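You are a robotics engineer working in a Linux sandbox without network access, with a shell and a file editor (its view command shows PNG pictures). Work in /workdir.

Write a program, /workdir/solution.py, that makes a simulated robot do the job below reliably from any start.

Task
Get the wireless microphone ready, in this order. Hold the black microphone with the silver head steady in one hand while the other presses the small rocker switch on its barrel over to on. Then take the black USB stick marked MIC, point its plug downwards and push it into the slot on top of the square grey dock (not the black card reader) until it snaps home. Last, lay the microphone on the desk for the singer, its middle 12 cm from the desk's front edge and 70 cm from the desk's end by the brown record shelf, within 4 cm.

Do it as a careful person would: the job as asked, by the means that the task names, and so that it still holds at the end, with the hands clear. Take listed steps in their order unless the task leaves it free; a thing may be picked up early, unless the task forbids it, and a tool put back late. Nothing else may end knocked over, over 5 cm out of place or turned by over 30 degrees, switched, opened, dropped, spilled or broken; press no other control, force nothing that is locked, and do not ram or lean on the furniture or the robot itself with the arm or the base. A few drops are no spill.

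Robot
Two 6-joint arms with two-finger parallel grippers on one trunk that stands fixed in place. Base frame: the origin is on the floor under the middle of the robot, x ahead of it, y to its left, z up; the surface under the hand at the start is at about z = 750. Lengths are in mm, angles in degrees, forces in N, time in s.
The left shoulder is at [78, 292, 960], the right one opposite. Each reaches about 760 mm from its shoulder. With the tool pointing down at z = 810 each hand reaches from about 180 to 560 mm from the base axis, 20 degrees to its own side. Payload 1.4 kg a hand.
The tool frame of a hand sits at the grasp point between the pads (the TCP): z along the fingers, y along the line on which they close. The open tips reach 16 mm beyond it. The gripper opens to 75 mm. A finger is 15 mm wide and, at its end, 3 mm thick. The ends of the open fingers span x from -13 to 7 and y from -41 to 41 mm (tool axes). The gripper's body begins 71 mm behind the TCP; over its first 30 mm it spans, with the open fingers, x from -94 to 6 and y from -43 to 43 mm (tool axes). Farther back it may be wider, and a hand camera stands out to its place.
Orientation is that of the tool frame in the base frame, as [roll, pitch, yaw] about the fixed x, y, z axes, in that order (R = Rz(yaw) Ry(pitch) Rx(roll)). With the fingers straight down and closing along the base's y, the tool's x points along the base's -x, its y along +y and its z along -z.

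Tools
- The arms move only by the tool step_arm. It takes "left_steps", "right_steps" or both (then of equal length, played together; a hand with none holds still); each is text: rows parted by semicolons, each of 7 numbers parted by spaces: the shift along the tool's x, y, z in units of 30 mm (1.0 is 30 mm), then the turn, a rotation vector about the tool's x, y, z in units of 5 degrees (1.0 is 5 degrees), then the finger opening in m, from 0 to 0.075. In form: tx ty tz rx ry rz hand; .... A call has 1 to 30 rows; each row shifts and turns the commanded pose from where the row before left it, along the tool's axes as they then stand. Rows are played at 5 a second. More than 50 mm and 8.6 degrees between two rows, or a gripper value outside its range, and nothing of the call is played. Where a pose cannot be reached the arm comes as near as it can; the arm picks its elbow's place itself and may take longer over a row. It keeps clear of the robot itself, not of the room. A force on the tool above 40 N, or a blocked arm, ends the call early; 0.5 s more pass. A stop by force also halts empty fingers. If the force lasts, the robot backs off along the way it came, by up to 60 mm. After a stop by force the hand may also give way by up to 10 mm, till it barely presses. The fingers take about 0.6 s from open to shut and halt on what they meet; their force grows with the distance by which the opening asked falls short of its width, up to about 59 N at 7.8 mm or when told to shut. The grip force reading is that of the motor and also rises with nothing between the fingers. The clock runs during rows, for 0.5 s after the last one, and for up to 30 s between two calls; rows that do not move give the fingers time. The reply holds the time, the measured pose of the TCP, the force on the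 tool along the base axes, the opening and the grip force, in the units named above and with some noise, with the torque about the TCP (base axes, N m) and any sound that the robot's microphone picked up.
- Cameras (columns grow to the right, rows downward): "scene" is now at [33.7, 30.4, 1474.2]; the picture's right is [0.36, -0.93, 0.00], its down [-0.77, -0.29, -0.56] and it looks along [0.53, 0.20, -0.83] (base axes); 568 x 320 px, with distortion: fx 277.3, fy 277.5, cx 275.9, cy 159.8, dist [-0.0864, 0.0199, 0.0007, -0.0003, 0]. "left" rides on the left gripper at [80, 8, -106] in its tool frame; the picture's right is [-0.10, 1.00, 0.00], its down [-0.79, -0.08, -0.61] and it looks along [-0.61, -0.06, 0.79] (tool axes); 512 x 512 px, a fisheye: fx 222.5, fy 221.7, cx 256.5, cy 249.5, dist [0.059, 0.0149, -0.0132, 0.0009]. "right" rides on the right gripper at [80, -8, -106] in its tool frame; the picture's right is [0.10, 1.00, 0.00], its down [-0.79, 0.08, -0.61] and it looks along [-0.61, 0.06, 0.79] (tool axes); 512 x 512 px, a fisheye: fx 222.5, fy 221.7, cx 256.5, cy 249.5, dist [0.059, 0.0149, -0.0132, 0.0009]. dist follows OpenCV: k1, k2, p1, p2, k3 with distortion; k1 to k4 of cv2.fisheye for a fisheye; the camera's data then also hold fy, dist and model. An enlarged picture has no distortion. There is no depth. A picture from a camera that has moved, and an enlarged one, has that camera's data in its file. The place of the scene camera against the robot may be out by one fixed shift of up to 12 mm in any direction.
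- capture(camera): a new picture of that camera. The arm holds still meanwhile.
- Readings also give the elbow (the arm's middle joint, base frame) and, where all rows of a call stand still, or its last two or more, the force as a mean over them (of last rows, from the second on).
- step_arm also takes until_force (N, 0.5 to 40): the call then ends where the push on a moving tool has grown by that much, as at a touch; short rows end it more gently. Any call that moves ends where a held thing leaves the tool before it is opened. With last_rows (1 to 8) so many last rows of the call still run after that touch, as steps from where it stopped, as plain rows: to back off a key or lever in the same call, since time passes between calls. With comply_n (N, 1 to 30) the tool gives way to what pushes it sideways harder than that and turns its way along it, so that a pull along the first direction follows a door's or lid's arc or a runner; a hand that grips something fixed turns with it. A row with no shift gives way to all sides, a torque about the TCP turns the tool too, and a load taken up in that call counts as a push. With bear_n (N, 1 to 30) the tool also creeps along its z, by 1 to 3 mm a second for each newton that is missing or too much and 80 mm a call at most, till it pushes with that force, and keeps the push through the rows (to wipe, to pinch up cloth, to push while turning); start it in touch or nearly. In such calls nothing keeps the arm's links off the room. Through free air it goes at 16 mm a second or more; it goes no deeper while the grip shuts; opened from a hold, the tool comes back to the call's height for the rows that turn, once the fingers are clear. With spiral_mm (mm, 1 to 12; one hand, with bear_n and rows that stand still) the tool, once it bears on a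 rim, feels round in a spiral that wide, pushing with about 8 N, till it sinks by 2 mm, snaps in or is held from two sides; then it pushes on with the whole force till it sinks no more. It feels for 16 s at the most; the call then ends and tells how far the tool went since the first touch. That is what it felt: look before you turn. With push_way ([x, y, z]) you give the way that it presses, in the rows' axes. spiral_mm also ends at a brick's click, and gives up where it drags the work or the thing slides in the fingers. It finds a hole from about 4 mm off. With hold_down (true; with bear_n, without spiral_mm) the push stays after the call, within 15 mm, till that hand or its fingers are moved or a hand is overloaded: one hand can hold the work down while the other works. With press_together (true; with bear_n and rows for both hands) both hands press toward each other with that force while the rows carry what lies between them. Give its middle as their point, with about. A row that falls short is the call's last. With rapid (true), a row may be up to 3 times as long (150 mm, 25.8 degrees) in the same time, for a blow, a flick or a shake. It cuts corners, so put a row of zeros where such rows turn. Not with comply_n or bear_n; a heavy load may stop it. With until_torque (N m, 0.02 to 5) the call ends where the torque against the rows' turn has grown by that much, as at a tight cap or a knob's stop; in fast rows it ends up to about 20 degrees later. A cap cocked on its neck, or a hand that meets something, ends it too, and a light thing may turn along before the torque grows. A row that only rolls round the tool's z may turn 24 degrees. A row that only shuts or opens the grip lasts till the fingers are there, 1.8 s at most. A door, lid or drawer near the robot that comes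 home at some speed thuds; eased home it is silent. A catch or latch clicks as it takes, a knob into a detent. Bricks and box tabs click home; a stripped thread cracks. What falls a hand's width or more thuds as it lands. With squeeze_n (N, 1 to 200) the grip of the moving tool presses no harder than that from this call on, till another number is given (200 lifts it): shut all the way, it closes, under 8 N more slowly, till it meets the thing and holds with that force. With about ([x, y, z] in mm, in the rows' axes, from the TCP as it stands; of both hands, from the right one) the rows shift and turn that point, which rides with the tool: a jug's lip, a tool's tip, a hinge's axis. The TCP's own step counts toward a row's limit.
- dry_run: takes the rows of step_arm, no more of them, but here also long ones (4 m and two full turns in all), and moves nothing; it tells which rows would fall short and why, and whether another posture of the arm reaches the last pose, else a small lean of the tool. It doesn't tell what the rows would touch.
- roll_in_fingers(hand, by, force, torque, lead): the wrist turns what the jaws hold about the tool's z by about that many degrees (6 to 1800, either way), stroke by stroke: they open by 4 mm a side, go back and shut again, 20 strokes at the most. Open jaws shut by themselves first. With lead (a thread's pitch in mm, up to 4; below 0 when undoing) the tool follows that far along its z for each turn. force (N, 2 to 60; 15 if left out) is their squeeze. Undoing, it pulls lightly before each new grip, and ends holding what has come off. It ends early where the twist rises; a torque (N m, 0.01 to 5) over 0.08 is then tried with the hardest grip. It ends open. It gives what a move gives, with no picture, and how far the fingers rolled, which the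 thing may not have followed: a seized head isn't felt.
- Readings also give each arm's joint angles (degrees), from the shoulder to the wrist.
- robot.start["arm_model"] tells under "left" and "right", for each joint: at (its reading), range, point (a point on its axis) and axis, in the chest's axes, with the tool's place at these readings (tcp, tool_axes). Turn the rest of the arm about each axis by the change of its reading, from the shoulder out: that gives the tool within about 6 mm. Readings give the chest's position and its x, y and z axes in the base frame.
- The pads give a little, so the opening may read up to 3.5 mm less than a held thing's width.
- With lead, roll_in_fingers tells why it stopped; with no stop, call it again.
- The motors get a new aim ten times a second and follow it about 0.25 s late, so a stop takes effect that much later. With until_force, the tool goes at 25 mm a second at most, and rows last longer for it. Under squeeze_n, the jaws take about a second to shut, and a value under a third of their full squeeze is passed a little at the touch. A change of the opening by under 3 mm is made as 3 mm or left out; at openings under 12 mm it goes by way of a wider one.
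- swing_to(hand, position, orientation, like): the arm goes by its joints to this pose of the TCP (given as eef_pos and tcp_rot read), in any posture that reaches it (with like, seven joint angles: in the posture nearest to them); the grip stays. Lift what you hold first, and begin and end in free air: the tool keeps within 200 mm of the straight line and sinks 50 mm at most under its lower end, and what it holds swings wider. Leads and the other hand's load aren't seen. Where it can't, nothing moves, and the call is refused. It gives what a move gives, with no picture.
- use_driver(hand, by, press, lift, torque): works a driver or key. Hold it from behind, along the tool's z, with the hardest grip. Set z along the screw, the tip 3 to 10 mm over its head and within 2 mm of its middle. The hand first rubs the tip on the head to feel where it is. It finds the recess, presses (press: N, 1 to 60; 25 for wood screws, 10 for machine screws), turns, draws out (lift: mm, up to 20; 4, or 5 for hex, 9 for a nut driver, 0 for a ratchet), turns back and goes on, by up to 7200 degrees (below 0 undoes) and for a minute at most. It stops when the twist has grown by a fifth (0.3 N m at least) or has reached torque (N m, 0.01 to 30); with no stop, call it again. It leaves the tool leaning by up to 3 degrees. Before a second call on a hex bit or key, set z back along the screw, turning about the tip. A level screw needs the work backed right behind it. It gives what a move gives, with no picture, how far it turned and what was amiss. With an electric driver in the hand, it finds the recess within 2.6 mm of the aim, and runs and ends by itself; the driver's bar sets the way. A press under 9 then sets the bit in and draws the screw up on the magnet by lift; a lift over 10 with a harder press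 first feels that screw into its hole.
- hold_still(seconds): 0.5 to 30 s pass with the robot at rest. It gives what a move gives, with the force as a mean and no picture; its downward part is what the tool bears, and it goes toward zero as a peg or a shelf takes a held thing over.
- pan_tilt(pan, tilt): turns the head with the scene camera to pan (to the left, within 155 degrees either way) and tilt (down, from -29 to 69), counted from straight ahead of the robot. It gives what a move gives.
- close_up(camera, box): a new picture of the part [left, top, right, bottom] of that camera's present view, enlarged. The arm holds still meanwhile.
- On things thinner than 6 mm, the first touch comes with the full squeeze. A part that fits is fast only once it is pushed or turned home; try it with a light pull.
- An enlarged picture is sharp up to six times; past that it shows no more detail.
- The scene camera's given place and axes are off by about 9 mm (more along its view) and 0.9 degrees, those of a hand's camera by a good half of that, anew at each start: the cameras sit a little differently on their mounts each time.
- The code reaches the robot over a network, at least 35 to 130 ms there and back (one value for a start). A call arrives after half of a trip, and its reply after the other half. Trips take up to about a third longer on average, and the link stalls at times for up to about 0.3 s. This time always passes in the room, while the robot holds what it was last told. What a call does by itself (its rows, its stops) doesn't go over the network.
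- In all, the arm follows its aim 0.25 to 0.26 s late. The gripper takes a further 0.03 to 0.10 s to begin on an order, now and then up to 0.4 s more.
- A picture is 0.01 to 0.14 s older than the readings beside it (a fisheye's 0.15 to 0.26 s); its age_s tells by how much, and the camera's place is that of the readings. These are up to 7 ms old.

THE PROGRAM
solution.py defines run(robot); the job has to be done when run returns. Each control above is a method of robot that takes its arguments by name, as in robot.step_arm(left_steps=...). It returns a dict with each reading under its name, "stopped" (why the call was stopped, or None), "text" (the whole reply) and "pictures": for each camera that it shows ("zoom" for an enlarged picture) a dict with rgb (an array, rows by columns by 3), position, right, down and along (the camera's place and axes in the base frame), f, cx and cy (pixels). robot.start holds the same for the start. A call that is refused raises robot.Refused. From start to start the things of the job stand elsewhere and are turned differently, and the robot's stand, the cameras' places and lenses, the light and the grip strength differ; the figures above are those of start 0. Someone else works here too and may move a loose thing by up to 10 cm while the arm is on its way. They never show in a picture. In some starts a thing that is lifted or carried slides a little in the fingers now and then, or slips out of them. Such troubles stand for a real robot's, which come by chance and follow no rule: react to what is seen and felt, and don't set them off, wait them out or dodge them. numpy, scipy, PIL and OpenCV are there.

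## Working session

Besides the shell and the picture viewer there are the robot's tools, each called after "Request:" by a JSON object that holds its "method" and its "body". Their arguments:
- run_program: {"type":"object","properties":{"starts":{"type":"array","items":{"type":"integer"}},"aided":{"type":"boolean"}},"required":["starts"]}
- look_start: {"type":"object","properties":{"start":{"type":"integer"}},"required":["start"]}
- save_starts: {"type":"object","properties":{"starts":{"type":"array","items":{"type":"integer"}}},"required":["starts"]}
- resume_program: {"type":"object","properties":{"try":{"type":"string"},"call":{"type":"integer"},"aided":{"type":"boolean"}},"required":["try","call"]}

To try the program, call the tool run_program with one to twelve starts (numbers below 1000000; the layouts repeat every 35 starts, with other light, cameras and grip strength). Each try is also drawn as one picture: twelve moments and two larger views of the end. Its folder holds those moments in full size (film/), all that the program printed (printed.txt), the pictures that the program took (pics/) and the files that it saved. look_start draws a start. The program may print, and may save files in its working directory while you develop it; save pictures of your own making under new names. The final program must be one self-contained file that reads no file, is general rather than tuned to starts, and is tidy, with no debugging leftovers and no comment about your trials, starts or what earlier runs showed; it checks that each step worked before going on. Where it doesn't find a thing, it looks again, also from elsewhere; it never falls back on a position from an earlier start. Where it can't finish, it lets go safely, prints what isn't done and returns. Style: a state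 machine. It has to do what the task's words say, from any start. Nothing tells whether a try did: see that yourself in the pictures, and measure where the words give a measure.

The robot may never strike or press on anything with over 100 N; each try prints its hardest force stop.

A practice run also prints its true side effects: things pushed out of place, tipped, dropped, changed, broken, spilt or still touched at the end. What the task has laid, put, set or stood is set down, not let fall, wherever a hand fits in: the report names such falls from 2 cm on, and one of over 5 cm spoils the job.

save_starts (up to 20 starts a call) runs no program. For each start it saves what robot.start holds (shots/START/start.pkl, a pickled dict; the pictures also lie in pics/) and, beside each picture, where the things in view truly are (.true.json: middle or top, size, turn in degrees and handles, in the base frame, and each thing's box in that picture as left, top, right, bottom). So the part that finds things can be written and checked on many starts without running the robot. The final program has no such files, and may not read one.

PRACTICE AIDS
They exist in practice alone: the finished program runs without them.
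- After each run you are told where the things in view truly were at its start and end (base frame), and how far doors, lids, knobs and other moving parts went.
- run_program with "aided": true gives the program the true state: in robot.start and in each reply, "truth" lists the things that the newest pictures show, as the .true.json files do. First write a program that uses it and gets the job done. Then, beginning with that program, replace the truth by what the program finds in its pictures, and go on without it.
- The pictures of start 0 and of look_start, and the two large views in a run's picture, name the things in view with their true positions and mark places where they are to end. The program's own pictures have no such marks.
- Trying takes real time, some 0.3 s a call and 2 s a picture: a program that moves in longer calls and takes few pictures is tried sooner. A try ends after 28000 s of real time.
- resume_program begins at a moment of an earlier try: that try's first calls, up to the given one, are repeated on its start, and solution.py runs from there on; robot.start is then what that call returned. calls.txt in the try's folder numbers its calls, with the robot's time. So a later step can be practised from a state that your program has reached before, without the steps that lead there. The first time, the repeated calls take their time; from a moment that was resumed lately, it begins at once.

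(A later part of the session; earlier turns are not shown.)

Request:
{"method": "run_program", "body": {"starts": [258,259,260,261,262,263,264,265,266,267,268,269]}}

```text
start 258: the program ran to its end; ended at 426 s after 257 calls; force stops 0; side effects: none; picture: runs/109_start258/film.png
truly, at the start (base frame, mm): wireless microphone middle [522.0, 30.0, 772.0], turned -135.0 degrees; usb dock middle [593.0, -175.0, 766.0], turned 63.0 degrees; microphone receiver middle [410.0, -85.0, 754.0], turned -135.0 degrees; usb stick middle [545.0, -310.0, 754.0], turned -65.0 degrees
truly, at the end (base frame, mm): wireless microphone middle [366.0, -155.0, 772.0], turned -139.0 degrees; microphone switch middle [361.0, -132.0, 787.0], turned to 10.0 degrees (shut -10.0, open 10.0); usb dock middle [593.0, -165.0, 766.0], turned 69.0 degrees; desk front top [138.0, -421.0, 750.0], turned -135.0 degrees; volume slider middle [338.0, -518.0, 813.0], slid to 22.0 (shut 0.0, open 44.0); first octave d key middle [305.0, -568.0, 799.0], turned to -0.0 degrees (shut 0.0, open 3.0); first octave e key middle [286.0, -586.0, 799.0], turned to -0.0 degrees (shut 0.0, open 3.0); first octave c key middle [322.0, -548.0, 799.0], turned to -0.0 degrees (shut 0.0, open 3.0); first octave f key middle [272.0, -599.0, 799.0], turned to -0.0 degrees (shut 0.0, open 3.0); first octave g key middle [255.0, -618.0, 799.0], turned to -0.0 degrees (shut 0.0, open 3.0); first octave d sharp key middle [318.0, -600.0, 804.0], turned to -0.0 degrees (shut 0.0, open 3.0); first octave c sharp key middle [338.0, -579.0, 804.0], turned to -0.0 degrees (shut 0.0, open 3.0); first octave f sharp key middle [289.0, -630.0, 804.0], turned to -0.0 degrees (shut 0.0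, open 3.0); first octave a key middle [237.0, -637.0, 799.0], turned to -0.0 degrees (shut 0.0, open 3.0); modulation wheel middle [361.0, -495.0, 790.0], turned to -0.0 degrees (shut 0.0, open 80.0); first octave g sharp key middle [270.0, -650.0, 804.0], turned to -0.0 degrees (shut 0.0, open 3.0)
truly, parts that move: volume slider slides from 0 (shut) to 44 (open) mm: 22 at the start, 22 to 22 on the way, 22 at the end; first octave d key turns from 0 (shut) to 3 (open) degrees: -0 at the start, -0 to -0 on the way, -0 at the end; first octave e key turns from 0 (shut) to 3 (open) degrees: -0 at the start, -0 to -0 on the way, -0 at the end; first octave c key turns from 0 (shut) to 3 (open) degrees: -0 at the start, -0 to -0 on the way, -0 at the end; first octave f key turns from 0 (shut) to 3 (open) degrees: -0 at the start, -0 to -0 on the way, -0 at the end; first octave g key turns from 0 (shut) to 3 (open) degrees: -0 at the start, -0 to -0 on the way, -0 at the end; first octave d sharp key turns from 0 (shut) to 3 (open) degrees: -0 at the start, -0 to -0 on the way, -0 at the end; first octave c sharp key turns from 0 (shut) to 3 (open) degrees: -0 at the start, -0 to -0 on the way, -0 at the end
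done: switch the microphone on
done: plug the MIC stick into the dock
done: lay the microphone at the singer's place

start 259: the program ran to its end; ended at 415 s after 265 calls; force stops 0; side effects: none; picture: runs/109_start259/film.png
truly, at the start (base frame, mm): wireless microphone middle [487.0, 66.0, 772.0], turned -135.0 degrees; microphone switch middle [481.0, 89.0, 787.0], turned to -10.0 degrees (shut -10.0, open 10.0); usb dock middle [554.0, -121.0, 764.0], turned -4.0 degrees; pitch wheel middle [347.0, -438.0, 790.0], turned to -0.0 degrees (shut -40.0, open 40.0); usb stick middle [510.0, -275.0, 754.0], turned -65.0 degrees; octave down button middle [390.0, -480.0, 807.0], slid to -0.0 (shut 0.0, open 2.0); modulation wheel middle [326.0, -460.0, 790.0], turned to -0.0 degrees (shut 0.0, open 80.0); usb stick middle [550.0, -295.0, 754.0], turned -57.0 degrees; usb stick middle [526.0, -386.0, 754.0], turned -73.0 degrees; usb stick middle [546.0, -341.0, 754.0], turned -35.0 degrees; octave up button middle [369.0, -502.0, 807.0], slid to -0.0 (shut 0.0, open 2.0); volume slider middle [303.0, -482.0, 813.0], slid to 22.0 (shut 0.0, open 44.0); midi keyboard power switch middle [347.0, -525.0, 808.0], turned to 10.0 degrees (shut -10.0, open 10.0); first octave c key middle [287.0, -513.0, 799.0], turned to -0.0 degrees (shut 0.0, open 3.0); first octave c sharp key middle [302.0, -544.0, 804.0], turned to -0.0 degrees (shut 0.0, open 3.0); first octave d key middle [270.0, -532.0, 799.0], turned to -0.0 degrees (shut 0.0, open 3.0)
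truly, at the end (base frame, mm): wireless microphone middle [325.0, -123.0, 772.0], turned -134.0 degrees; microphone switch middle [319.0, -101.0, 787.0], turned to 10.0 degrees (shut -10.0, open 10.0); usb dock middle [528.0, -116.0, 764.0], turned -12.0 degrees; volume slider middle [303.0, -482.0, 813.0], slid to 22.0 (shut 0.0, open 44.0); first octave d key middle [270.0, -532.0, 799.0], turned to -0.0 degrees (shut 0.0, open 3.0); first octave e key middle [251.0, -550.0, 799.0], turned to -0.0 degrees (shut 0.0, open 3.0); first octave c key middle [287.0, -513.0, 799.0], turned to -0.0 degrees (shut 0.0, open 3.0); first octave f key middle [236.0, -563.0, 799.0], turned to -0.0 degrees (shut 0.0, open 3.0); first octave d sharp key middle [282.0, -564.0, 804.0], turned to -0.0 degrees (shut 0.0, open 3.0); first octave c sharp key middle [302.0, -544.0, 804.0], turned to -0.0 degrees (shut 0.0, open 3.0); first octave g key middle [220.0, -583.0, 799.0], turned to -0.0 degrees (shut 0.0, open 3.0); first octave f sharp key middle [253.0, -595.0, 804.0], turned to -0.0 degrees (shut 0.0, open 3.0); midi keyboard power switch middle [347.0, -525.0, 808.0], turned to 10.0 degrees (shut -10.0, open 10.0); first octave g sharp key middle [234.0, -615.0, 804.0], turned to -0.0 degrees (shut 0.0, open 3.0); first octave a key middle [202.0, -601.0, 799.0], turned to -0.0 degrees (shut 0.0, open 3.0); modulation wheel middle [326.0, -460.0, 790.0], turned to -0.0 degrees (shut 0.0, open 80.0)
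truly, parts that move: microphone switch turns from -10 (shut) to 10 (open) degrees: -10 at the start, -10 to 10 on the way, 10 at the end; pitch wheel turns from -40 (shut) to 40 (open) degrees: -0 at the start, -0 to -0 on the way, -0 at the end; octave down button slides from 0 (shut) to 2 (open) mm: -0 at the start, -0 to -0 on the way, -0 at the end; modulation wheel turns from 0 (shut) to 80 (open) degrees: -0 at the start, -0 to -0 on the way, -0 at the end; octave up button slides from 0 (shut) to 2 (open) mm: -0 at the start, -0 to -0 on the way, -0 at the end; volume slider slides from 0 (shut) to 44 (open) mm: 22 at the start, 22 to 22 on the way, 22 at the end; midi keyboard power switch turns from -10 (shut) to 10 (open) degrees: 10 at the start, 10 to 10 on the way, 10 at the end; first octave c key turns from 0 (shut) to 3 (open) degrees: -0 at the start, -0 to -0 on the way, -0 at the end
done: switch the microphone on
done: plug the MIC stick into the dock
done: lay the microphone at the singer's place

start 260: the program ran to its end; ended at 275 s after 168 calls; force stops 0; side effects: none; picture: runs/109_start260/film.png
truly, at the start (base frame, mm): wireless microphone middle [522.0, 101.0, 772.0], turned -135.0 degrees; microphone switch middle [516.0, 124.0, 787.0], turned to -10.0 degrees (shut -10.0, open 10.0); usb dock middle [604.0, -103.0, 766.0], turned 90.0 degrees; pitch wheel middle [382.0, -403.0, 790.0], turned to -0.0 degrees (shut -40.0, open 40.0); modulation wheel middle [361.0, -425.0, 790.0], turned to -0.0 degrees (shut 0.0, open 80.0); octave down button middle [425.0, -445.0, 807.0], slid to -0.0 (shut 0.0, open 2.0); volume slider middle [338.0, -447.0, 813.0], slid to 22.0 (shut 0.0, open 44.0); octave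 up button middle [405.0, -466.0, 807.0], slid to -0.0 (shut 0.0, open 2.0); usb stick middle [545.0, -240.0, 754.0], turned -65.0 degrees; midi keyboard power switch middle [382.0, -489.0, 808.0], turned to 10.0 degrees (shut -10.0, open 10.0); first octave c key middle [322.0, -477.0, 799.0], turned to -0.0 degrees (shut 0.0, open 3.0); usb stick middle [561.0, -351.0, 754.0], turned -73.0 degrees; usb stick middle [582.0, -306.0, 754.0], turned -35.0 degrees; usb stick middle [585.0, -259.0, 754.0], turned -57.0 degrees; first octave c sharp key middle [338.0, -508.0, 804.0], turned to -0.0 degrees (shut 0.0, open 3.0); first octave d key middle [305.0, -497.0, 799.0], turned to -0.0 degrees (shut 0.0, open 3.0)
truly, at the end (base frame, mm): wireless microphone middle [365.0, -88.0, 772.0], turned -136.0 degrees; microphone switch middle [359.0, -65.0, 787.0], turned to 10.0 degrees (shut -10.0, open 10.0); usb dock middle [607.0, -107.0, 766.0], turned 90.0 degrees; first octave f key middle [272.0, -528.0, 799.0], turned to -0.0 degrees (shut 0.0, open 3.0); first octave g key middle [255.0, -547.0, 799.0], turned to -0.0 degrees (shut 0.0, open 3.0); first octave e key middle [286.0, -515.0, 799.0], turned to -0.0 degrees (shut 0.0, open 3.0); first octave a key middle [237.0, -566.0, 799.0], turned to -0.0 degrees (shut 0.0, open 3.0); first octave f sharp key middle [289.0, -559.0, 804.0], turned to -0.0 degrees (shut 0.0, open 3.0); first octave d key middle [305.0, -497.0, 799.0], turned to -0.0 degrees (shut 0.0, open 3.0); first octave g sharp key middle [270.0, -579.0, 804.0], turned to -0.0 degrees (shut 0.0, open 3.0); first octave d sharp key middle [318.0, -529.0, 804.0], turned to -0.0 degrees (shut 0.0, open 3.0); first octave b key middle [219.0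, -584.0, 799.0], turned to -0.0 degrees (shut 0.0, open 3.0); first octave a sharp key middle [251.0, -599.0, 804.0], turned to -0.0 degrees (shut 0.0, open 3.0); volume slider middle [338.0, -447.0, 813.0], slid to 22.0 (shut 0.0, open 44.0); first octave c key middle [322.0, -477.0, 799.0], turned to -0.0 degrees (shut 0.0, open 3.0); first octave c sharp key middle [338.0, -508.0, 804.0], turned to -0.0 degrees (shut 0.0, open 3.0)
truly, parts that move: microphone switch turns from -10 (shut) to 10 (open) degrees: -10 at the start, -10 to 10 on the way, 10 at the end; pitch wheel turns from -40 (shut) to 40 (open) degrees: -0 at the start, -0 to -0 on the way, -0 at the end; modulation wheel turns from 0 (shut) to 80 (open) degrees: -0 at the start, -0 to -0 on the way, -0 at the end; octave down button slides from 0 (shut) to 2 (open) mm: -0 at the start, -0 to -0 on the way, -0 at the end; volume slider slides from 0 (shut) to 44 (open) mm: 22 at the start, 22 to 22 on the way, 22 at the end; octave up button slides from 0 (shut) to 2 (open) mm: -0 at the start, -0 to -0 on the way, -0 at the end; midi keyboard power switch turns from -10 (shut) to 10 (open) degrees: 10 at the start, 10 to 10 on the way, 10 at the end; first octave c key turns from 0 (shut) to 3 (open) degrees: -0 at the start, -0 to -0 on the way, -0 at the end
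done: switch the microphone on
done: plug the MIC stick into the dock
done: lay the microphone at the singer's place

start 261: the program ran to its end; ended at 315 s after 201 calls; force stops 0; side effects: none; picture: runs/109_start261/film.png
truly, at the start (base frame, mm): wireless microphone middle [557.0, 137.0, 772.0], turned -135.0 degrees; microphone switch middle [552.0, 159.0, 787.0], turned to -10.0 degrees (shut -10.0, open 10.0); usb dock middle [620.0, -54.0, 764.0], turned -90.0 degrees; pitch wheel middle [417.0, -368.0, 790.0], turned to -0.0 degrees (shut -40.0, open 40.0); modulation wheel middle [396.0, -389.0, 790.0], turned to -0.0 degrees (shut 0.0, open 80.0); volume slider middle [374.0, -412.0, 813.0], slid to 22.0 (shut 0.0, open 44.0); octave down button middle [461.0, -409.0, 807.0], slid to -0.0 (shut 0.0, open 2.0); octave up button middle [440.0, -431.0, 807.0], slid to -0.0 (shut 0.0, open 2.0); first octave c key middle [358.0, -442.0, 799.0], turned to -0.0 degrees (shut 0.0, open 3.0); midi keyboard power switch middle [418.0, -454.0, 808.0], turned to 10.0 degrees (shut -10.0, open 10.0); first octave d key middle [341.0, -462.0, 799.0], turned to -0.0 degrees (shut 0.0, open 3.0); first octave c sharp key middle [373.0, -473.0, 804.0], turned to -0.0 degrees (shut 0.0, open 3.0); first octave e key middle [322.0, -480.0, 799.0], turned to -0.0 degrees (shut 0.0, open 3.0); first octave d sharp key middle [353.0, -494.0, 804.0], turned to -0.0 degrees (shut 0.0, open 3.0); first octave f key middle [307.0, -493.0, 799.0], turned to -0.0 degrees (shut 0.0, open 3.0); usb stick middle [597.0, -316.0, 754.0], turned -73.0 degrees
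truly, at the end (base frame, mm): wireless microphone middle [403.0, -48.0, 772.0], turned -137.0 degrees; microphone switch middle [398.0, -25.0, 787.0], turned to 10.0 degrees (shut -10.0, open 10.0); usb dock middle [619.0, -57.0, 764.0], turned -90.0 degrees; desk front top [173.0, -315.0, 750.0], turned -135.0 degrees; first octave b key middle [254.0, -548.0, 799.0], turned to -0.0 degrees (shut 0.0, open 3.0); first octave a key middle [273.0, -531.0, 799.0], turned to -0.0 degrees (shut 0.0, open 3.0); second octave c key middle [242.0, -563.0, 799.0], turned to -0.0 degrees (shut 0.0, open 3.0); first octave g key middle [291.0, -512.0, 799.0], turned to -0.0 degrees (shut 0.0, open 3.0); first octave a sharp key middle [286.0, -564.0, 804.0], turned to -0.0 degrees (shut 0.0, open 3.0); first octave g sharp key middle [305.0, -544.0, 804.0], turned to -0.0 degrees (shut 0.0, open 3.0); second octave d key middle [224.0, -583.0, 799.0], turned to -0.0 degrees (shut 0.0, open 3.0); first octave f key middle [307.0, -493.0, 799.0], turned to -0.0 degrees (shut 0.0, open 3.0); second octave c sharp key middle [257.0, -594.0, 804.0], turned to -0.0 degrees (shut 0.0, open 3.0); first octave f sharp key middle [324.0, -524.0, 804.0], turned to -0.0 degrees (shut 0.0, open 3.0); first octave e key middle [322.0, -480.0, 799.0], turned to -0.0 degrees (shut 0.0, open 3.0); second octave e key middle [205.0, -601.0, 799.0], turned to -0.0 degrees (shut 0.0, open 3.0)
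truly, parts that move: microphone switch turns from -10 (shut) to 10 (open) degrees: -10 at the start, -10 to 10 on the way, 10 at the end; pitch wheel turns from -40 (shut) to 40 (open) degrees: -0 at the start, -0 to -0 on the way, -0 at the end; modulation wheel turns from 0 (shut) to 80 (open) degrees: -0 at the start, -0 to -0 on the way, -0 at the end; volume slider slides from 0 (shut) to 44 (open) mm: 22 at the start, 22 to 22 on the way, 22 at the end; octave down button slides from 0 (shut) to 2 (open) mm: -0 at the start, -0 to -0 on the way, -0 at the end; octave up button slides from 0 (shut) to 2 (open) mm: -0 at the start, -0 to -0 on the way, -0 at the end; first octave c key turns from 0 (shut) to 3 (open) degrees: -0 at the start, -0 to -0 on the way, -0 at the end; midi keyboard power switch turns from -10 (shut) to 10 (open) degrees: 10 at the start, 10 to 10 on the way, 10 at the end
done: switch the microphone on
done: plug the MIC stick into the dock
done: lay the microphone at the singer's place

start 262: the program ran to its end; ended at 363 s after 237 calls; force stops 0; side effects: none; picture: runs/109_start262/film.png
truly, at the start (base frame, mm): wireless microphone middle [522.0, 101.0, 772.0], turned -135.0 degrees; microphone switch middle [516.0, 124.0, 787.0], turned to -10.0 degrees (shut -10.0, open 10.0); usb dock middle [599.0, -108.0, 767.0], turned 18.0 degrees; pitch wheel middle [382.0, -403.0, 790.0], turned to -0.0 degrees (shut -40.0, open 40.0); modulation wheel middle [361.0, -425.0, 790.0], turned to -0.0 degrees (shut 0.0, open 80.0); octave down button middle [425.0, -445.0, 807.0], slid to -0.0 (shut 0.0, open 2.0); volume slider middle [338.0, -447.0, 813.0], slid to 22.0 (shut 0.0, open 44.0); octave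 up button middle [405.0, -466.0, 807.0], slid to -0.0 (shut 0.0, open 2.0); midi keyboard power switch middle [382.0, -489.0, 808.0], turned to 10.0 degrees (shut -10.0, open 10.0); usb stick middle [545.0, -240.0, 754.0], turned -65.0 degrees; first octave c key middle [322.0, -477.0, 799.0], turned to -0.0 degrees (shut 0.0, open 3.0); usb stick middle [561.0, -351.0, 754.0], turned -73.0 degrees; usb stick middle [582.0, -306.0, 754.0], turned -35.0 degrees; first octave c sharp key middle [338.0, -508.0, 804.0], turned to -0.0 degrees (shut 0.0, open 3.0); usb stick middle [585.0, -259.0, 754.0], turned -57.0 degrees; first octave d key middle [305.0, -497.0, 799.0], turned to -0.0 degrees (shut 0.0, open 3.0)
truly, at the end (base frame, mm): wireless microphone middle [373.0, -84.0, 772.0], turned -136.0 degrees; microphone switch middle [367.0, -61.0, 787.0], turned to 10.0 degrees (shut -10.0, open 10.0); usb dock middle [609.0, -116.0, 766.0], turned 24.0 degrees; first octave f key middle [272.0, -528.0, 799.0], turned to -0.0 degrees (shut 0.0, open 3.0); first octave g key middle [255.0, -547.0, 799.0], turned to -0.0 degrees (shut 0.0, open 3.0); first octave e key middle [286.0, -515.0, 799.0], turned to -0.0 degrees (shut 0.0, open 3.0); first octave a key middle [237.0, -566.0, 799.0], turned to -0.0 degrees (shut 0.0, open 3.0); first octave f sharp key middle [289.0, -559.0, 804.0], turned to -0.0 degrees (shut 0.0, open 3.0); first octave g sharp key middle [270.0, -579.0, 804.0], turned to -0.0 degrees (shut 0.0, open 3.0); first octave d key middle [305.0, -497.0, 799.0], turned to -0.0 degrees (shut 0.0, open 3.0); first octave b key middle [219.0, -584.0, 799.0], turned to -0.0 degrees (shut 0.0, open 3.0); first octave d sharp key middle [318.0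, -529.0, 804.0], turned to -0.0 degrees (shut 0.0, open 3.0); first octave a sharp key middle [251.0, -599.0, 804.0], turned to -0.0 degrees (shut 0.0, open 3.0); second octave c key middle [206.0, -598.0, 799.0], turned to -0.0 degrees (shut 0.0, open 3.0); volume slider middle [338.0, -447.0, 813.0], slid to 22.0 (shut 0.0, open 44.0); first octave c key middle [322.0, -477.0, 799.0], turned to -0.0 degrees (shut 0.0, open 3.0)
truly, parts that move: microphone switch turns from -10 (shut) to 10 (open) degrees: -10 at the start, -10 to 10 on the way, 10 at the end; pitch wheel turns from -40 (shut) to 40 (open) degrees: -0 at the start, -0 to -0 on the way, -0 at the end; modulation wheel turns from 0 (shut) to 80 (open) degrees: -0 at the start, -0 to -0 on the way, -0 at the end; octave down button slides from 0 (shut) to 2 (open) mm: -0 at the start, -0 to -0 on the way, -0 at the end; volume slider slides from 0 (shut) to 44 (open) mm: 22 at the start, 22 to 22 on the way, 22 at the end; octave up button slides from 0 (shut) to 2 (open) mm: -0 at the start, -0 to -0 on the way, -0 at the end; midi keyboard power switch turns from -10 (shut) to 10 (open) degrees: 10 at the start, 10 to 10 on the way, 10 at the end; first octave c key turns from 0 (shut) to 3 (open) degrees: -0 at the start, -0 to -0 on the way, -0 at the end
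done: switch the microphone on
done: plug the MIC stick into the dock
done: lay the microphone at the singer's place

start 263: the program ran to its end; ended at 373 s after 236 calls; force stops 0; side effects: none; picture: runs/109_start263/film.png
truly, at the start (base frame, mm): wireless microphone middle [557.0, 137.0, 772.0], turned -135.0 degrees; microphone switch middle [552.0, 159.0, 787.0], turned to -10.0 degrees (shut -10.0, open 10.0); usb dock middle [605.0, -49.0, 764.0], turned -61.0 degrees; desk front top [173.0, -315.0, 750.0], turned -135.0 degrees; pitch wheel middle [417.0, -368.0, 790.0], turned to -0.0 degrees (shut -40.0, open 40.0); modulation wheel middle [396.0, -389.0, 790.0], turned to -0.0 degrees (shut 0.0, open 80.0); volume slider middle [374.0, -412.0, 813.0], slid to 22.0 (shut 0.0, open 44.0); octave down button middle [461.0, -409.0, 807.0], slid to -0.0 (shut 0.0, open 2.0); octave up button middle [440.0, -431.0, 807.0], slid to -0.0 (shut 0.0, open 2.0); first octave c key middle [358.0, -442.0, 799.0], turned to -0.0 degrees (shut 0.0, open 3.0); midi keyboard power switch middle [418.0, -454.0, 808.0], turned to 10.0 degrees (shut -10.0, open 10.0); first octave d key middle [341.0, -462.0, 799.0], turned to -0.0 degrees (shut 0.0, open 3.0); first octave c sharp key middle [373.0, -473.0, 804.0], turned to -0.0 degrees (shut 0.0, open 3.0); first octave e key middle [322.0, -480.0, 799.0], turned to -0.0 degrees (shut 0.0, open 3.0); first octave d sharp key middle [353.0, -494.0, 804.0], turned to -0.0 degrees (shut 0.0, open 3.0); first octave f key middle [307.0, -493.0, 799.0], turned to -0.0 degrees (shut 0.0, open 3.0)
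truly, at the end (base frame, mm): wireless microphone middle [400.0, -57.0, 772.0], turned -135.0 degrees; microphone switch middle [394.0, -34.0, 788.0], turned to 10.0 degrees (shut -10.0, open 10.0); usb dock middle [616.0, -49.0, 764.0], turned -58.0 degrees; desk front top [173.0, -315.0, 750.0], turned -135.0 degrees; first octave a key middle [273.0, -531.0, 799.0], turned to -0.0 degrees (shut 0.0, open 3.0); first octave b key middle [254.0, -548.0, 799.0], turned to -0.0 degrees (shut 0.0, open 3.0); first octave g key middle [291.0, -512.0, 799.0], turned to -0.0 degrees (shut 0.0, open 3.0); second octave c key middle [242.0, -563.0, 799.0], turned to -0.0 degrees (shut 0.0, open 3.0); first octave a sharp key middle [286.0, -564.0, 804.0], turned to -0.0 degrees (shut 0.0, open 3.0); first octave g sharp key middle [305.0, -544.0, 804.0], turned to -0.0 degrees (shut 0.0, open 3.0); first octave f key middle [307.0, -493.0, 799.0], turned to -0.0 degrees (shut 0.0, open 3.0); second octave d key middle [224.0, -583.0, 799.0], turned to -0.0 degrees (shut 0.0, open 3.0); first octave f sharp key middle [324.0, -524.0, 804.0], turned to -0.0 degrees (shut 0.0, open 3.0); second octave c sharp key middle [257.0, -594.0, 804.0], turned to -0.0 degrees (shut 0.0, open 3.0); first octave e key middle [322.0, -480.0, 799.0], turned to -0.0 degrees (shut 0.0, open 3.0); second octave e key middle [205.0, -601.0, 799.0], turned to -0.0 degrees (shut 0.0, open 3.0)
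truly, parts that move: microphone switch turns from -10 (shut) to 10 (open) degrees: -10 at the start, -10 to 10 on the way, 10 at the end; pitch wheel turns from -40 (shut) to 40 (open) degrees: -0 at the start, -0 to -0 on the way, -0 at the end; modulation wheel turns from 0 (shut) to 80 (open) degrees: -0 at the start, -0 to -0 on the way, -0 at the end; volume slider slides from 0 (shut) to 44 (open) mm: 22 at the start, 22 to 22 on the way, 22 at the end; octave down button slides from 0 (shut) to 2 (open) mm: -0 at the start, -0 to -0 on the way, -0 at the end; octave up button slides from 0 (shut) to 2 (open) mm: -0 at the start, -0 to -0 on the way, -0 at the end; first octave c key turns from 0 (shut) to 3 (open) degrees: -0 at the start, -0 to -0 on the way, -0 at the end; midi keyboard power switch turns from -10 (shut) to 10 (open) degrees: 10 at the start, 10 to 10 on the way, 10 at the end
done: switch the microphone on
done: plug the MIC stick into the dock
done: lay the microphone at the singer's place

start 264: the program ran to its end; ended at 314 s after 206 calls; force stops 0; side effects: none; picture: runs/109_start264/film.png
truly, at the start (base frame, mm): wireless microphone middle [522.0, 172.0, 772.0], turned -135.0 degrees; microphone switch middle [516.0, 195.0, 787.0], turned to -10.0 degrees (shut -10.0, open 10.0); usb dock middle [574.0, -12.0, 766.0], turned 177.0 degrees; pitch wheel middle [382.0, -332.0, 790.0], turned to -0.0 degrees (shut -40.0, open 40.0); octave down button middle [425.0, -374.0, 807.0], slid to -0.0 (shut 0.0, open 2.0); modulation wheel middle [361.0, -354.0, 790.0], turned to -0.0 degrees (shut 0.0, open 80.0); volume slider middle [338.0, -376.0, 813.0], slid to 22.0 (shut 0.0, open 44.0); octave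 up button middle [405.0, -396.0, 807.0], slid to -0.0 (shut 0.0, open 2.0); midi keyboard power switch middle [382.0, -419.0, 808.0], turned to 10.0 degrees (shut -10.0, open 10.0); first octave c key middle [322.0, -407.0, 799.0], turned to -0.0 degrees (shut 0.0, open 3.0); first octave c sharp key middle [338.0, -438.0, 804.0], turned to -0.0 degrees (shut 0.0, open 3.0); first octave d key middle [305.0, -426.0, 799.0], turned to -0.0 degrees (shut 0.0, open 3.0); first octave d sharp key middle [318.0, -458.0, 804.0], turned to -0.0 degrees (shut 0.0, open 3.0); first octave e key middle [286.0, -444.0, 799.0], turned to -0.0 degrees (shut 0.0, open 3.0); usb stick middle [561.0, -280.0, 754.0], turned -73.0 degrees; first octave f key middle [272.0, -457.0, 799.0], turned to -0.0 degrees (shut 0.0, open 3.0)
truly, at the end (base frame, mm): wireless microphone middle [367.0, -12.0, 772.0], turned 6.0 degrees; microphone switch middle [354.0, 8.0, 787.0], turned to 10.0 degrees (shut -10.0, open 10.0); usb dock middle [576.0, -15.0, 766.0], turned 178.0 degrees; first octave a sharp key middle [251.0, -528.0, 804.0], turned to -0.0 degrees (shut 0.0, open 3.0); first octave g sharp key middle [270.0, -508.0, 804.0], turned to -0.0 degrees (shut 0.0, open 3.0); first octave b key middle [219.0, -513.0, 799.0], turned to -0.0 degrees (shut 0.0, open 3.0); first octave a key middle [237.0, -495.0, 799.0], turned to -0.0 degrees (shut 0.0, open 3.0); second octave c sharp key middle [222.0, -559.0, 804.0], turned to -0.0 degrees (shut 0.0, open 3.0); second octave c key middle [206.0, -528.0, 799.0], turned to -0.0 degrees (shut 0.0, open 3.0); first octave g key middle [255.0, -477.0, 799.0], turned to -0.0 degrees (shut 0.0, open 3.0); first octave f sharp key middle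 [289.0, -489.0, 804.0], turned to -0.0 degrees (shut 0.0, open 3.0); second octave d key middle [189.0, -548.0, 799.0], turned to -0.0 degrees (shut 0.0, open 3.0); second octave d sharp key middle [202.0, -579.0, 804.0], turned to -0.0 degrees (shut 0.0, open 3.0); first octave f key middle [272.0, -457.0, 799.0], turned to -0.0 degrees (shut 0.0, open 3.0); second octave e key middle [170.0, -566.0, 799.0], turned to -0.0 degrees (shut 0.0, open 3.0); first octave e key middle [286.0, -444.0, 799.0], turned to -0.0 degrees (shut 0.0, open 3.0)
truly, parts that move: microphone switch turns from -10 (shut) to 10 (open) degrees: -10 at the start, -10 to 10 on the way, 10 at the end; pitch wheel turns from -40 (shut) to 40 (open) degrees: -0 at the start, -0 to -0 on the way, -0 at the end; octave down button slides from 0 (shut) to 2 (open) mm: -0 at the start, -0 to -0 on the way, -0 at the end; modulation wheel turns from 0 (shut) to 80 (open) degrees: -0 at the start, -0 to -0 on the way, -0 at the end; volume slider slides from 0 (shut) to 44 (open) mm: 22 at the start, 22 to 22 on the way, 22 at the end; octave up button slides from 0 (shut) to 2 (open) mm: -0 at the start, -0 to -0 on the way, -0 at the end; midi keyboard power switch turns from -10 (shut) to 10 (open) degrees: 10 at the start, 10 to 10 on the way, 10 at the end; first octave c key turns from 0 (shut) to 3 (open) degrees: -0 at the start, -0 to -0 on the way, -0 at the end
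done: switch the microphone on
done: plug the MIC stick into the dock
done: lay the microphone at the singer's place

start 265: the program ran to its end; ended at 353 s after 223 calls; force stops 0; side effects: none; picture: runs/109_start265/film.png
truly, at the start (base frame, mm): wireless microphone middle [522.0, 31.0, 772.0], turned -135.0 degrees; microphone switch middle [516.0, 53.0, 787.0], turned to -10.0 degrees (shut -10.0, open 10.0); usb dock middle [570.0, -195.0, 766.0], turned 29.0 degrees; microphone receiver middle [410.0, -85.0, 754.0], turned -135.0 degrees; reader cord middle [555.0, -125.0, 758.0]; card reader middle [622.0, -56.0, 763.0], turned -135.0 degrees; pitch wheel middle [382.0, -474.0, 790.0], turned to -0.0 degrees (shut -40.0, open 40.0); usb stick middle [545.0, -310.0, 754.0], turned -65.0 degrees
truly, at the end (base frame, mm): wireless microphone middle [381.0, -136.0, 772.0], turned -136.0 degrees; microphone switch middle [376.0, -113.0, 787.0], turned to 10.0 degrees (shut -10.0, open 10.0); usb dock middle [577.0, -198.0, 766.0], turned 31.0 degrees; desk front top [138.0, -421.0, 750.0], turned -135.0 degrees; volume slider middle [338.0, -518.0, 813.0], slid to 22.0 (shut 0.0, open 44.0); first octave d key middle [305.0, -568.0, 799.0], turned to -0.0 degrees (shut 0.0, open 3.0); first octave c key middle [323.0, -548.0, 799.0], turned to -0.0 degrees (shut 0.0, open 3.0); first octave e key middle [286.0, -586.0, 799.0], turned to -0.0 degrees (shut 0.0, open 3.0); first octave f key middle [272.0, -599.0, 799.0], turned to -0.0 degrees (shut 0.0, open 3.0); first octave g key middle [255.0, -618.0, 799.0], turned to -0.0 degrees (shut 0.0, open 3.0); first octave c sharp key middle [338.0, -579.0, 804.0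], turned to -0.0 degrees (shut 0.0, open 3.0); first octave d sharp key middle [318.0, -600.0, 804.0], turned to -0.0 degrees (shut 0.0, open 3.0); first octave f sharp key middle [289.0, -630.0, 804.0], turned to -0.0 degrees (shut 0.0, open 3.0); first octave a key middle [237.0, -637.0, 799.0], turned to -0.0 degrees (shut 0.0, open 3.0); modulation wheel middle [361.0, -495.0, 790.0], turned to -0.0 degrees (shut 0.0, open 80.0); first octave g sharp key middle [270.0, -650.0, 804.0], turned to -0.0 degrees (shut 0.0, open 3.0)
truly, parts that move: microphone switch turns from -10 (shut) to 10 (open) degrees: -10 at the start, -10 to 10 on the way, 10 at the end; pitch wheel turns from -40 (shut) to 40 (open) degrees: -0 at the start, -0 to -0 on the way, -0 at the end; volume slider slides from 0 (shut) to 44 (open) mm: 22 at the start, 22 to 22 on the way, 22 at the end; first octave d key turns from 0 (shut) to 3 (open) degrees: -0 at the start, -0 to -0 on the way, -0 at the end; first octave e key turns from 0 (shut) to 3 (open) degrees: -0 at the start, -0 to -0 on the way, -0 at the end; first octave c key turns from 0 (shut) to 3 (open) degrees: -0 at the start, -0 to -0 on the way, -0 at the end; first octave f key turns from 0 (shut) to 3 (open) degrees: -0 at the start, -0 to -0 on the way, -0 at the end; first octave g key turns from 0 (shut) to 3 (open) degrees: -0 at the start, -0 to -0 on the way, -0 at the end
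done: switch the microphone on
done: plug the MIC stick into the dock
done: lay the microphone at the singer's place

start 266: the program ran to its end; ended at 333 s after 224 calls; force stops 0; side effects: none; picture: runs/109_start266/film.png
truly, at the start (base frame, mm): wireless microphone middle [487.0, 137.0, 772.0], turned -135.0 degrees; microphone switch middle [481.0, 159.0, 787.0], turned to -10.0 degrees (shut -10.0, open 10.0); usb dock middle [531.0, -66.0, 764.0], turned -152.0 degrees; pitch wheel middle [347.0, -368.0, 790.0], turned to -0.0 degrees (shut -40.0, open 40.0); octave down button middle [390.0, -409.0, 807.0], slid to -0.0 (shut 0.0, open 2.0); modulation wheel middle [326.0, -389.0, 790.0], turned to -0.0 degrees (shut 0.0, open 80.0); octave up button middle [369.0, -431.0, 807.0], slid to -0.0 (shut 0.0, open 2.0); volume slider middle [303.0, -412.0, 813.0], slid to 22.0 (shut 0.0, open 44.0); midi keyboard power switch middle [347.0, -454.0, 808.0], turned to 10.0 degrees (shut -10.0, open 10.0); usb stick middle [526.0, -316.0, 754.0], turned -73.0 degrees; usb stick middle [510.0, -204.0, 754.0], turned -65.0 degrees; first octave c key middle [287.0, -442.0, 799.0], turned to -0.0 degrees (shut 0.0, open 3.0); usb stick middle [546.0, -270.0, 754.0], turned -35.0 degrees; first octave c sharp key middle [302.0, -473.0, 804.0], turned to -0.0 degrees (shut 0.0, open 3.0); usb stick middle [550.0, -224.0, 754.0], turned -57.0 degrees; first octave d key middle [270.0, -462.0, 799.0], turned to -0.0 degrees (shut 0.0, open 3.0)
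truly, at the end (base frame, mm): wireless microphone middle [335.0, -40.0, 772.0], turned -135.0 degrees; microphone switch middle [329.0, -18.0, 787.0], turned to 10.0 degrees (shut -10.0, open 10.0); usb dock middle [530.0, -65.0, 764.0], turned -153.0 degrees; first octave f sharp key middle [253.0, -524.0, 804.0], turned to -0.0 degrees (shut 0.0, open 3.0); first octave g sharp key middle [234.0, -544.0, 804.0], turned to -0.0 degrees (shut 0.0, open 3.0); first octave f key middle [236.0, -493.0, 799.0], turned to -0.0 degrees (shut 0.0, open 3.0); first octave g key middle [220.0, -512.0, 799.0], turned to -0.0 degrees (shut 0.0, open 3.0); first octave d sharp key middle [282.0, -494.0, 804.0], turned to -0.0 degrees (shut 0.0, open 3.0); first octave e key middle [251.0, -480.0, 799.0], turned to -0.0 degrees (shut 0.0, open 3.0); first octave a key middle [202.0, -531.0, 799.0], turned to -0.0 degrees (shut 0.0, open 3.0); first octave a sharp key middle [215.0, -564.0, 804.0], turned to -0.0 degrees (shut 0.0, open 3.0); first octave d key middle [270.0, -462.0, 799.0], turned to -0.0 degrees (shut 0.0, open 3.0); first octave c sharp key middle [302.0, -473.0, 804.0], turned to -0.0 degrees (shut 0.0, open 3.0); first octave b key middle [183.0, -548.0, 799.0], turned to -0.0 degrees (shut 0.0, open 3.0); first octave c key middle [287.0, -442.0, 799.0], turned to -0.0 degrees (shut 0.0, open 3.0); volume slider middle [303.0, -412.0, 813.0], slid to 22.0 (shut 0.0, open 44.0)
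truly, parts that move: microphone switch turns from -10 (shut) to 10 (open) degrees: -10 at the start, -10 to 10 on the way, 10 at the end; pitch wheel turns from -40 (shut) to 40 (open) degrees: -0 at the start, -0 to -0 on the way, -0 at the end; octave down button slides from 0 (shut) to 2 (open) mm: -0 at the start, -0 to -0 on the way, -0 at the end; modulation wheel turns from 0 (shut) to 80 (open) degrees: -0 at the start, -0 to -0 on the way, -0 at the end; octave up button slides from 0 (shut) to 2 (open) mm: -0 at the start, -0 to -0 on the way, -0 at the end; volume slider slides from 0 (shut) to 44 (open) mm: 22 at the start, 22 to 22 on the way, 22 at the end; midi keyboard power switch turns from -10 (shut) to 10 (open) degrees: 10 at the start, 10 to 10 on the way, 10 at the end; first octave c key turns from 0 (shut) to 3 (open) degrees: -0 at the start, -0 to -0 on the way, -0 at the end
done: switch the microphone on
done: plug the MIC stick into the dock
done: lay the microphone at the singer's place

start 267: the program ran to its end; ended at 354 s after 227 calls; force stops 0; side effects: none; picture: runs/109_start267/film.png
truly, at the start (base frame, mm): wireless microphone middle [487.0, 137.0, 772.0], turned -135.0 degrees; microphone switch middle [481.0, 159.0, 787.0], turned to -10.0 degrees (shut -10.0, open 10.0); usb dock middle [530.0, -35.0, 766.0], turned 159.0 degrees; pitch wheel middle [347.0, -368.0, 790.0], turned to -0.0 degrees (shut -40.0, open 40.0); octave down button middle [390.0, -409.0, 807.0], slid to -0.0 (shut 0.0, open 2.0); modulation wheel middle [326.0, -389.0, 790.0], turned to -0.0 degrees (shut 0.0, open 80.0); octave up button middle [369.0, -431.0, 807.0], slid to -0.0 (shut 0.0, open 2.0);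 volume slider middle [303.0, -412.0, 813.0], slid to 22.0 (shut 0.0, open 44.0); midi keyboard power switch middle [347.0, -454.0, 808.0], turned to 10.0 degrees (shut -10.0, open 10.0); usb stick middle [526.0, -316.0, 754.0], turned -73.0 degrees; usb stick middle [510.0, -204.0, 754.0], turned -65.0 degrees; usb stick middle [546.0, -270.0, 754.0], turned -35.0 degrees; first octave c key middle [287.0, -442.0, 799.0], turned to -0.0 degrees (shut 0.0, open 3.0); usb stick middle [550.0, -224.0, 754.0], turned -57.0 degrees; first octave c sharp key middle [302.0, -473.0, 804.0], turned to -0.0 degrees (shut 0.0, open 3.0); first octave d key middle [270.0, -462.0, 799.0], turned to -0.0 degrees (shut 0.0, open 3.0)
truly, at the end (base frame, mm): wireless microphone middle [343.0, -45.0, 772.0], turned -152.0 degrees; microphone switch middle [343.0, -21.0, 786.0], turned to 10.0 degrees (shut -10.0, open 10.0); usb dock middle [530.0, -45.0, 766.0], turned 159.0 degrees; first octave f sharp key middle [253.0, -524.0, 804.0], turned to -0.0 degrees (shut 0.0, open 3.0); first octave g sharp key middle [234.0, -544.0, 804.0], turned to -0.0 degrees (shut 0.0, open 3.0); first octave g key middle [220.0, -512.0, 799.0], turned to -0.0 degrees (shut 0.0, open 3.0); first octave f key middle [236.0, -493.0, 799.0], turned to -0.0 degrees (shut 0.0, open 3.0); first octave d sharp key middle [282.0, -494.0, 804.0], turned to -0.0 degrees (shut 0.0, open 3.0); first octave e key middle [251.0, -480.0, 799.0], turned to -0.0 degrees (shut 0.0, open 3.0); first octave a key middle [202.0, -531.0, 799.0], turned to -0.0 degrees (shut 0.0, open 3.0); first octave a sharp key middle [215.0, -564.0, 804.0], turned to -0.0 degrees (shut 0.0, open 3.0); first octave b key middle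 [183.0, -548.0, 799.0], turned to -0.0 degrees (shut 0.0, open 3.0); first octave d key middle [270.0, -462.0, 799.0], turned to -0.0 degrees (shut 0.0, open 3.0); first octave c sharp key middle [302.0, -473.0, 804.0], turned to -0.0 degrees (shut 0.0, open 3.0); second octave c key middle [171.0, -563.0, 799.0], turned to -0.0 degrees (shut 0.0, open 3.0); second octave c sharp key middle [186.0, -594.0, 804.0], turned to -0.0 degrees (shut 0.0, open 3.0)
truly, parts that move: microphone switch turns from -10 (shut) to 10 (open) degrees: -10 at the start, -10 to 10 on the way, 10 at the end; pitch wheel turns from -40 (shut) to 40 (open) degrees: -0 at the start, -0 to -0 on the way, -0 at the end; octave down button slides from 0 (shut) to 2 (open) mm: -0 at the start, -0 to -0 on the way, -0 at the end; modulation wheel turns from 0 (shut) to 80 (open) degrees: -0 at the start, -0 to -0 on the way, -0 at the end; octave up button slides from 0 (shut) to 2 (open) mm: -0 at the start, -0 to -0 on the way, -0 at the end; volume slider slides from 0 (shut) to 44 (open) mm: 22 at the start, 22 to 22 on the way, 22 at the end; midi keyboard power switch turns from -10 (shut) to 10 (open) degrees: 10 at the start, 10 to 10 on the way, 10 at the end; first octave c key turns from 0 (shut) to 3 (open) degrees: -0 at the start, -0 to -0 on the way, -0 at the end
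take_mic: a move fell short: stopped in row 9 (left hand): the held thing left the tool; the commanded pose is now the measured one
done: switch the microphone on
done: plug the MIC stick into the dock
done: lay the microphone at the singer's place

start 268: the program ran to its end; ended at 412 s after 256 calls; force stops 0; side effects: none; picture: runs/109_start268/film.png
truly, at the start (base frame, mm): wireless microphone middle [557.0, 66.0, 772.0], turned -135.0 degrees; usb dock middle [609.0, -98.0, 767.0], turned 170.0 degrees; desk front top [173.0, -385.0, 750.0], turned -135.0 degrees; microphone receiver middle [445.0, -49.0, 754.0], turned -135.0 degrees; pitch wheel middle [417.0, -438.0, 790.0], turned to -0.0 degrees (shut -40.0, open 40.0)
truly, at the end (base frame, mm): wireless microphone middle [409.0, -108.0, 772.0], turned -136.0 degrees; microphone switch middle [404.0, -85.0, 787.0], turned to 10.0 degrees (shut -10.0, open 10.0); usb dock middle [608.0, -99.0, 766.0], turned 167.0 degrees; desk front top [173.0, -385.0, 750.0], turned -135.0 degrees; first octave f key middle [307.0, -563.0, 799.0], turned to -0.0 degrees (shut 0.0, open 3.0); first octave g key middle [291.0, -583.0, 799.0], turned to -0.0 degrees (shut 0.0, open 3.0); first octave e key middle [322.0, -550.0, 799.0], turned to -0.0 degrees (shut 0.0, open 3.0); first octave a key middle [273.0, -601.0, 799.0], turned to -0.0 degrees (shut 0.0, open 3.0); first octave d key middle [341.0, -532.0, 799.0], turned to -0.0 degrees (shut 0.0, open 3.0); first octave b key middle [254.0, -619.0, 799.0], turned to -0.0 degrees (shut 0.0, open 3.0); first octave f sharp key middle [324.0, -595.0, 804.0], turned to -0.0 degrees (shut 0.0, open 3.0); first octave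 g sharp key middle [305.0, -615.0, 804.0], turned to -0.0 degrees (shut 0.0, open 3.0); volume slider middle [374.0, -482.0, 813.0], slid to 22.0 (shut 0.0, open 44.0); second octave c key middle [242.0, -634.0, 799.0], turned to -0.0 degrees (shut 0.0, open 3.0); first octave d sharp key middle [353.0, -564.0, 804.0], turned to -0.0 degrees (shut 0.0, open 3.0); first octave c key middle [358.0, -513.0, 799.0], turned to -0.0 degrees (shut 0.0, open 3.0)
truly, parts that move: pitch wheel turns from -40 (shut) to 40 (open) degrees: -0 at the start, -0 to -0 on the way, -0 at the end; first octave f key turns from 0 (shut) to 3 (open) degrees: -0 at the start, -0 to -0 on the way, -0 at the end; first octave g key turns from 0 (shut) to 3 (open) degrees: -0 at the start, -0 to -0 on the way, -0 at the end; first octave e key turns from 0 (shut) to 3 (open) degrees: -0 at the start, -0 to -0 on the way, -0 at the end; first octave a key turns from 0 (shut) to 3 (open) degrees: -0 at the start, -0 to -0 on the way, -0 at the end; first octave d key turns from 0 (shut) to 3 (open) degrees: -0 at the start, -0 to -0 on the way, -0 at the end; first octave b key turns from 0 (shut) to 3 (open) degrees: -0 at the start, -0 to -0 on the way, -0 at the end; first octave f sharp key turns from 0 (shut) to 3 (open) degrees: -0 at the start, -0 to -0 on the way, -0 at the end
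done: switch the microphone on
done: plug the MIC stick into the dock
done: lay the microphone at the singer's place

start 269: the program ran to its end; ended at 408 s after 271 calls; force stops 0; side effects: none; picture: runs/109_start269/film.png
truly, at the start (base frame, mm): wireless microphone middle [522.0, 101.0, 772.0], turned -135.0 degrees; usb dock middle [578.0, -81.0, 764.0], turned -47.0 degrees; microphone receiver middle [410.0, -14.0, 754.0], turned -135.0 degrees; pitch wheel middle [382.0, -403.0, 790.0], turned to -0.0 degrees (shut -40.0, open 40.0); modulation wheel middle [361.0, -425.0, 790.0], turned to -0.0 degrees (shut 0.0, open 80.0); volume slider middle [338.0, -447.0, 813.0], slid to 22.0 (shut 0.0, open 44.0); usb stick middle [545.0, -240.0, 754.0], turned -65.0 degrees; octave down button middle [425.0, -445.0, 807.0], slid to -0.0 (shut 0.0, open 2.0); first octave c key middle [322.0, -477.0, 799.0], turned to -0.0 degrees (shut 0.0, open 3.0); reader cord middle [605.0, -31.0, 769.0]
truly, at the end (base frame, mm): wireless microphone middle [369.0, -81.0, 772.0], turned -134.0 degrees; microphone switch middle [364.0, -58.0, 787.0], turned to 10.0 degrees (shut -10.0, open 10.0); usb dock middle [570.0, -88.0, 764.0], turned -46.0 degrees; first octave f key middle [272.0, -528.0, 799.0], turned to -0.0 degrees (shut 0.0, open 3.0); first octave g key middle [255.0, -547.0, 799.0], turned to -0.0 degrees (shut 0.0, open 3.0); first octave e key middle [286.0, -515.0, 799.0], turned to -0.0 degrees (shut 0.0, open 3.0); first octave a key middle [237.0, -566.0, 799.0], turned to -0.0 degrees (shut 0.0, open 3.0); first octave f sharp key middle [289.0, -559.0, 804.0], turned to -0.0 degrees (shut 0.0, open 3.0);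 first octave g sharp key middle [270.0, -579.0, 804.0], turned to -0.0 degrees (shut 0.0, open 3.0); first octave d key middle [305.0, -497.0, 799.0], turned to -0.0 degrees (shut 0.0, open 3.0); first octave b key middle [219.0, -584.0, 799.0], turned to -0.0 degrees (shut 0.0, open 3.0); first octave d sharp key middle [318.0, -529.0, 804.0], turned to -0.0 degrees (shut 0.0, open 3.0); first octave a sharp key middle [251.0, -599.0, 804.0], turned to -0.0 degrees (shut 0.0, open 3.0); second octave c key middle [206.0, -598.0, 799.0], turned to -0.0 degrees (shut 0.0, open 3.0); volume slider middle [338.0, -447.0, 813.0], slid to 22.0 (shut 0.0, open 44.0); first octave c key middle [322.0, -477.0, 799.0], turned to -0.0 degrees (shut 0.0, open 3.0)
truly, parts that move: pitch wheel turns from -40 (shut) to 40 (open) degrees: -0 at the start, -0 to -0 on the way, -0 at the end; modulation wheel turns from 0 (shut) to 80 (open) degrees: -0 at the start, -0 to -0 on the way, -0 at the end; volume slider slides from 0 (shut) to 44 (open) mm: 22 at the start, 22 to 22 on the way, 22 at the end; octave down button slides from 0 (shut) to 2 (open) mm: -0 at the start, -0 to -0 on the way, -0 at the end; first octave c key turns from 0 (shut) to 3 (open) degrees: -0 at the start, -0 to -0 on the way, -0 at the end; first octave f key turns from 0 (shut) to 3 (open) degrees: -0 at the start, -0 to -0 on the way, -0 at the end; first octave g key turns from 0 (shut) to 3 (open) degrees: -0 at the start, -0 to -0 on the way, -0 at the end; first octave e key turns from 0 (shut) to 3 (open) degrees: -0 at the start, -0 to -0 on the way, -0 at the end
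done: switch the microphone on
done: plug the MIC stick into the dock
done: lay the microphone at the singer's place
```

```bash
cd /workdir && python3 dev/ends.py 109 && cmp solution.py final_v3.py && python3 - <<'E'
import numpy as np
d={258:((522,30),(366,-155)),259:((487,66),(325,-123)),260:((522,101),(365,-88)),261:((557,137),(403,-48)),262:((522,101),(373,-84)),263:((557,137),(400,-57)),264:((522,172),(367,-12)),265:((522,31),(381,-136)),266:((487,137),(335,-40)),267:((487,137),(343,-45)),268:((557,66),(409,-108)),269:((522,101),(369,-81))}
print({k:round(np.hypot(*(np.array(b)-np.array(a)-(-157.5,-182.5)))) for k,(a,b) in d.items()})
E
grep -nE '#' solution.py | grep -viE '^[0-9]+:# ---' | cut -c1-170; grep -niE 'start [0-9]|trial|run [0-9]|debug|pickle|open\(' solution.py
```

```text
{258: 3, 259: 8, 260: 7, 261: 4, 262: 9, 263: 12, 264: 3, 265: 23, 266: 8, 267: 14, 268: 13, 269: 5}
79:LEAST_ELBOW = 22  # with less bend the arm is all but straight
80:STIFFNESS = np.array([80, 80, 80, 10, 10, 10]) * 1000 * np.radians(1) ** 2  # N mm for each square degree
81:FRICTION = np.array([0.12, 0.75, 0.25, 0.2, 0.2, 0.3])  # degrees that a joint trails before it moves
156:                    *[((60, y, 900, 75), (60, y, 980, 75), 3) for y in (-300, 300)])  # the plate and the arms' feet on it
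172:# How a part stands out from its surround, as (layer of the view, sense).
404:    near = refine(view, shape, guess, guess, spread, covers, reaches=(3, 2, 1.4, 1, 0.7, 0.5))  # shadows can lure the search off
435:# The microphone: x runs to its head, z to its switch.
459:# The stick: x runs to its plug, z out of its label.
471:# The dock: its origin is the slot, y runs to its back, away from the words "label to back".
739:            middle += 0.05 * (whole.centre - middle)  # the lens's rim cannot be enlarged
889:        change[light] = np.linalg.solve(arms @ arms.T + 0.3 * np.eye(3), arms @ shift)  # damped: elbow and wrist can line up
1039:SINGERS_PLACE = np.array([700.0, 120.0, 0.0])  # from the desk's corner by the shelf
1040:EDGE_ROOM = 75  # how far the middle of a thing is kept from the desk's edge
1041:SHADE = 280  # how far ahead the robot's own shadow lies on the desk
1145:SEATED = Pose(15 * UP, np.column_stack([-UP, -AHEAD, LEFT]))  # the stick in the dock
1147:STAND_OFF = 45  # from where the right hand closes in on the offered stick
1148:STEEP = 55  # the least lean at which a hand that points along the stick can take it off the desk
1173:HALF_CORNERS = [(x, y / 2, 0) for x, y, _ in CORNERS]  # less tilt across the slot, where room is short
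1289:PRESS_AIMS = (0, 0.5), (3, 0), (-1, 2), (1.5, -1.5)  # along and across the switch
1290:PRESSING_GAP = 3  # if the lower fingertip misses the end of the switch, the other one lands on it
1292:MOST_ROLL, STROKE = 30, 36  # how far the left hand can tilt with the microphone, in the air and on the desk
1312:    # ---- helpers
1453:    # ---- states
1504:        along, best_lean, widths = (-15, 15, (29, 39)) if self.plugged else (-53, 45, (29.5, 33.4))  # the barrel tapers
```

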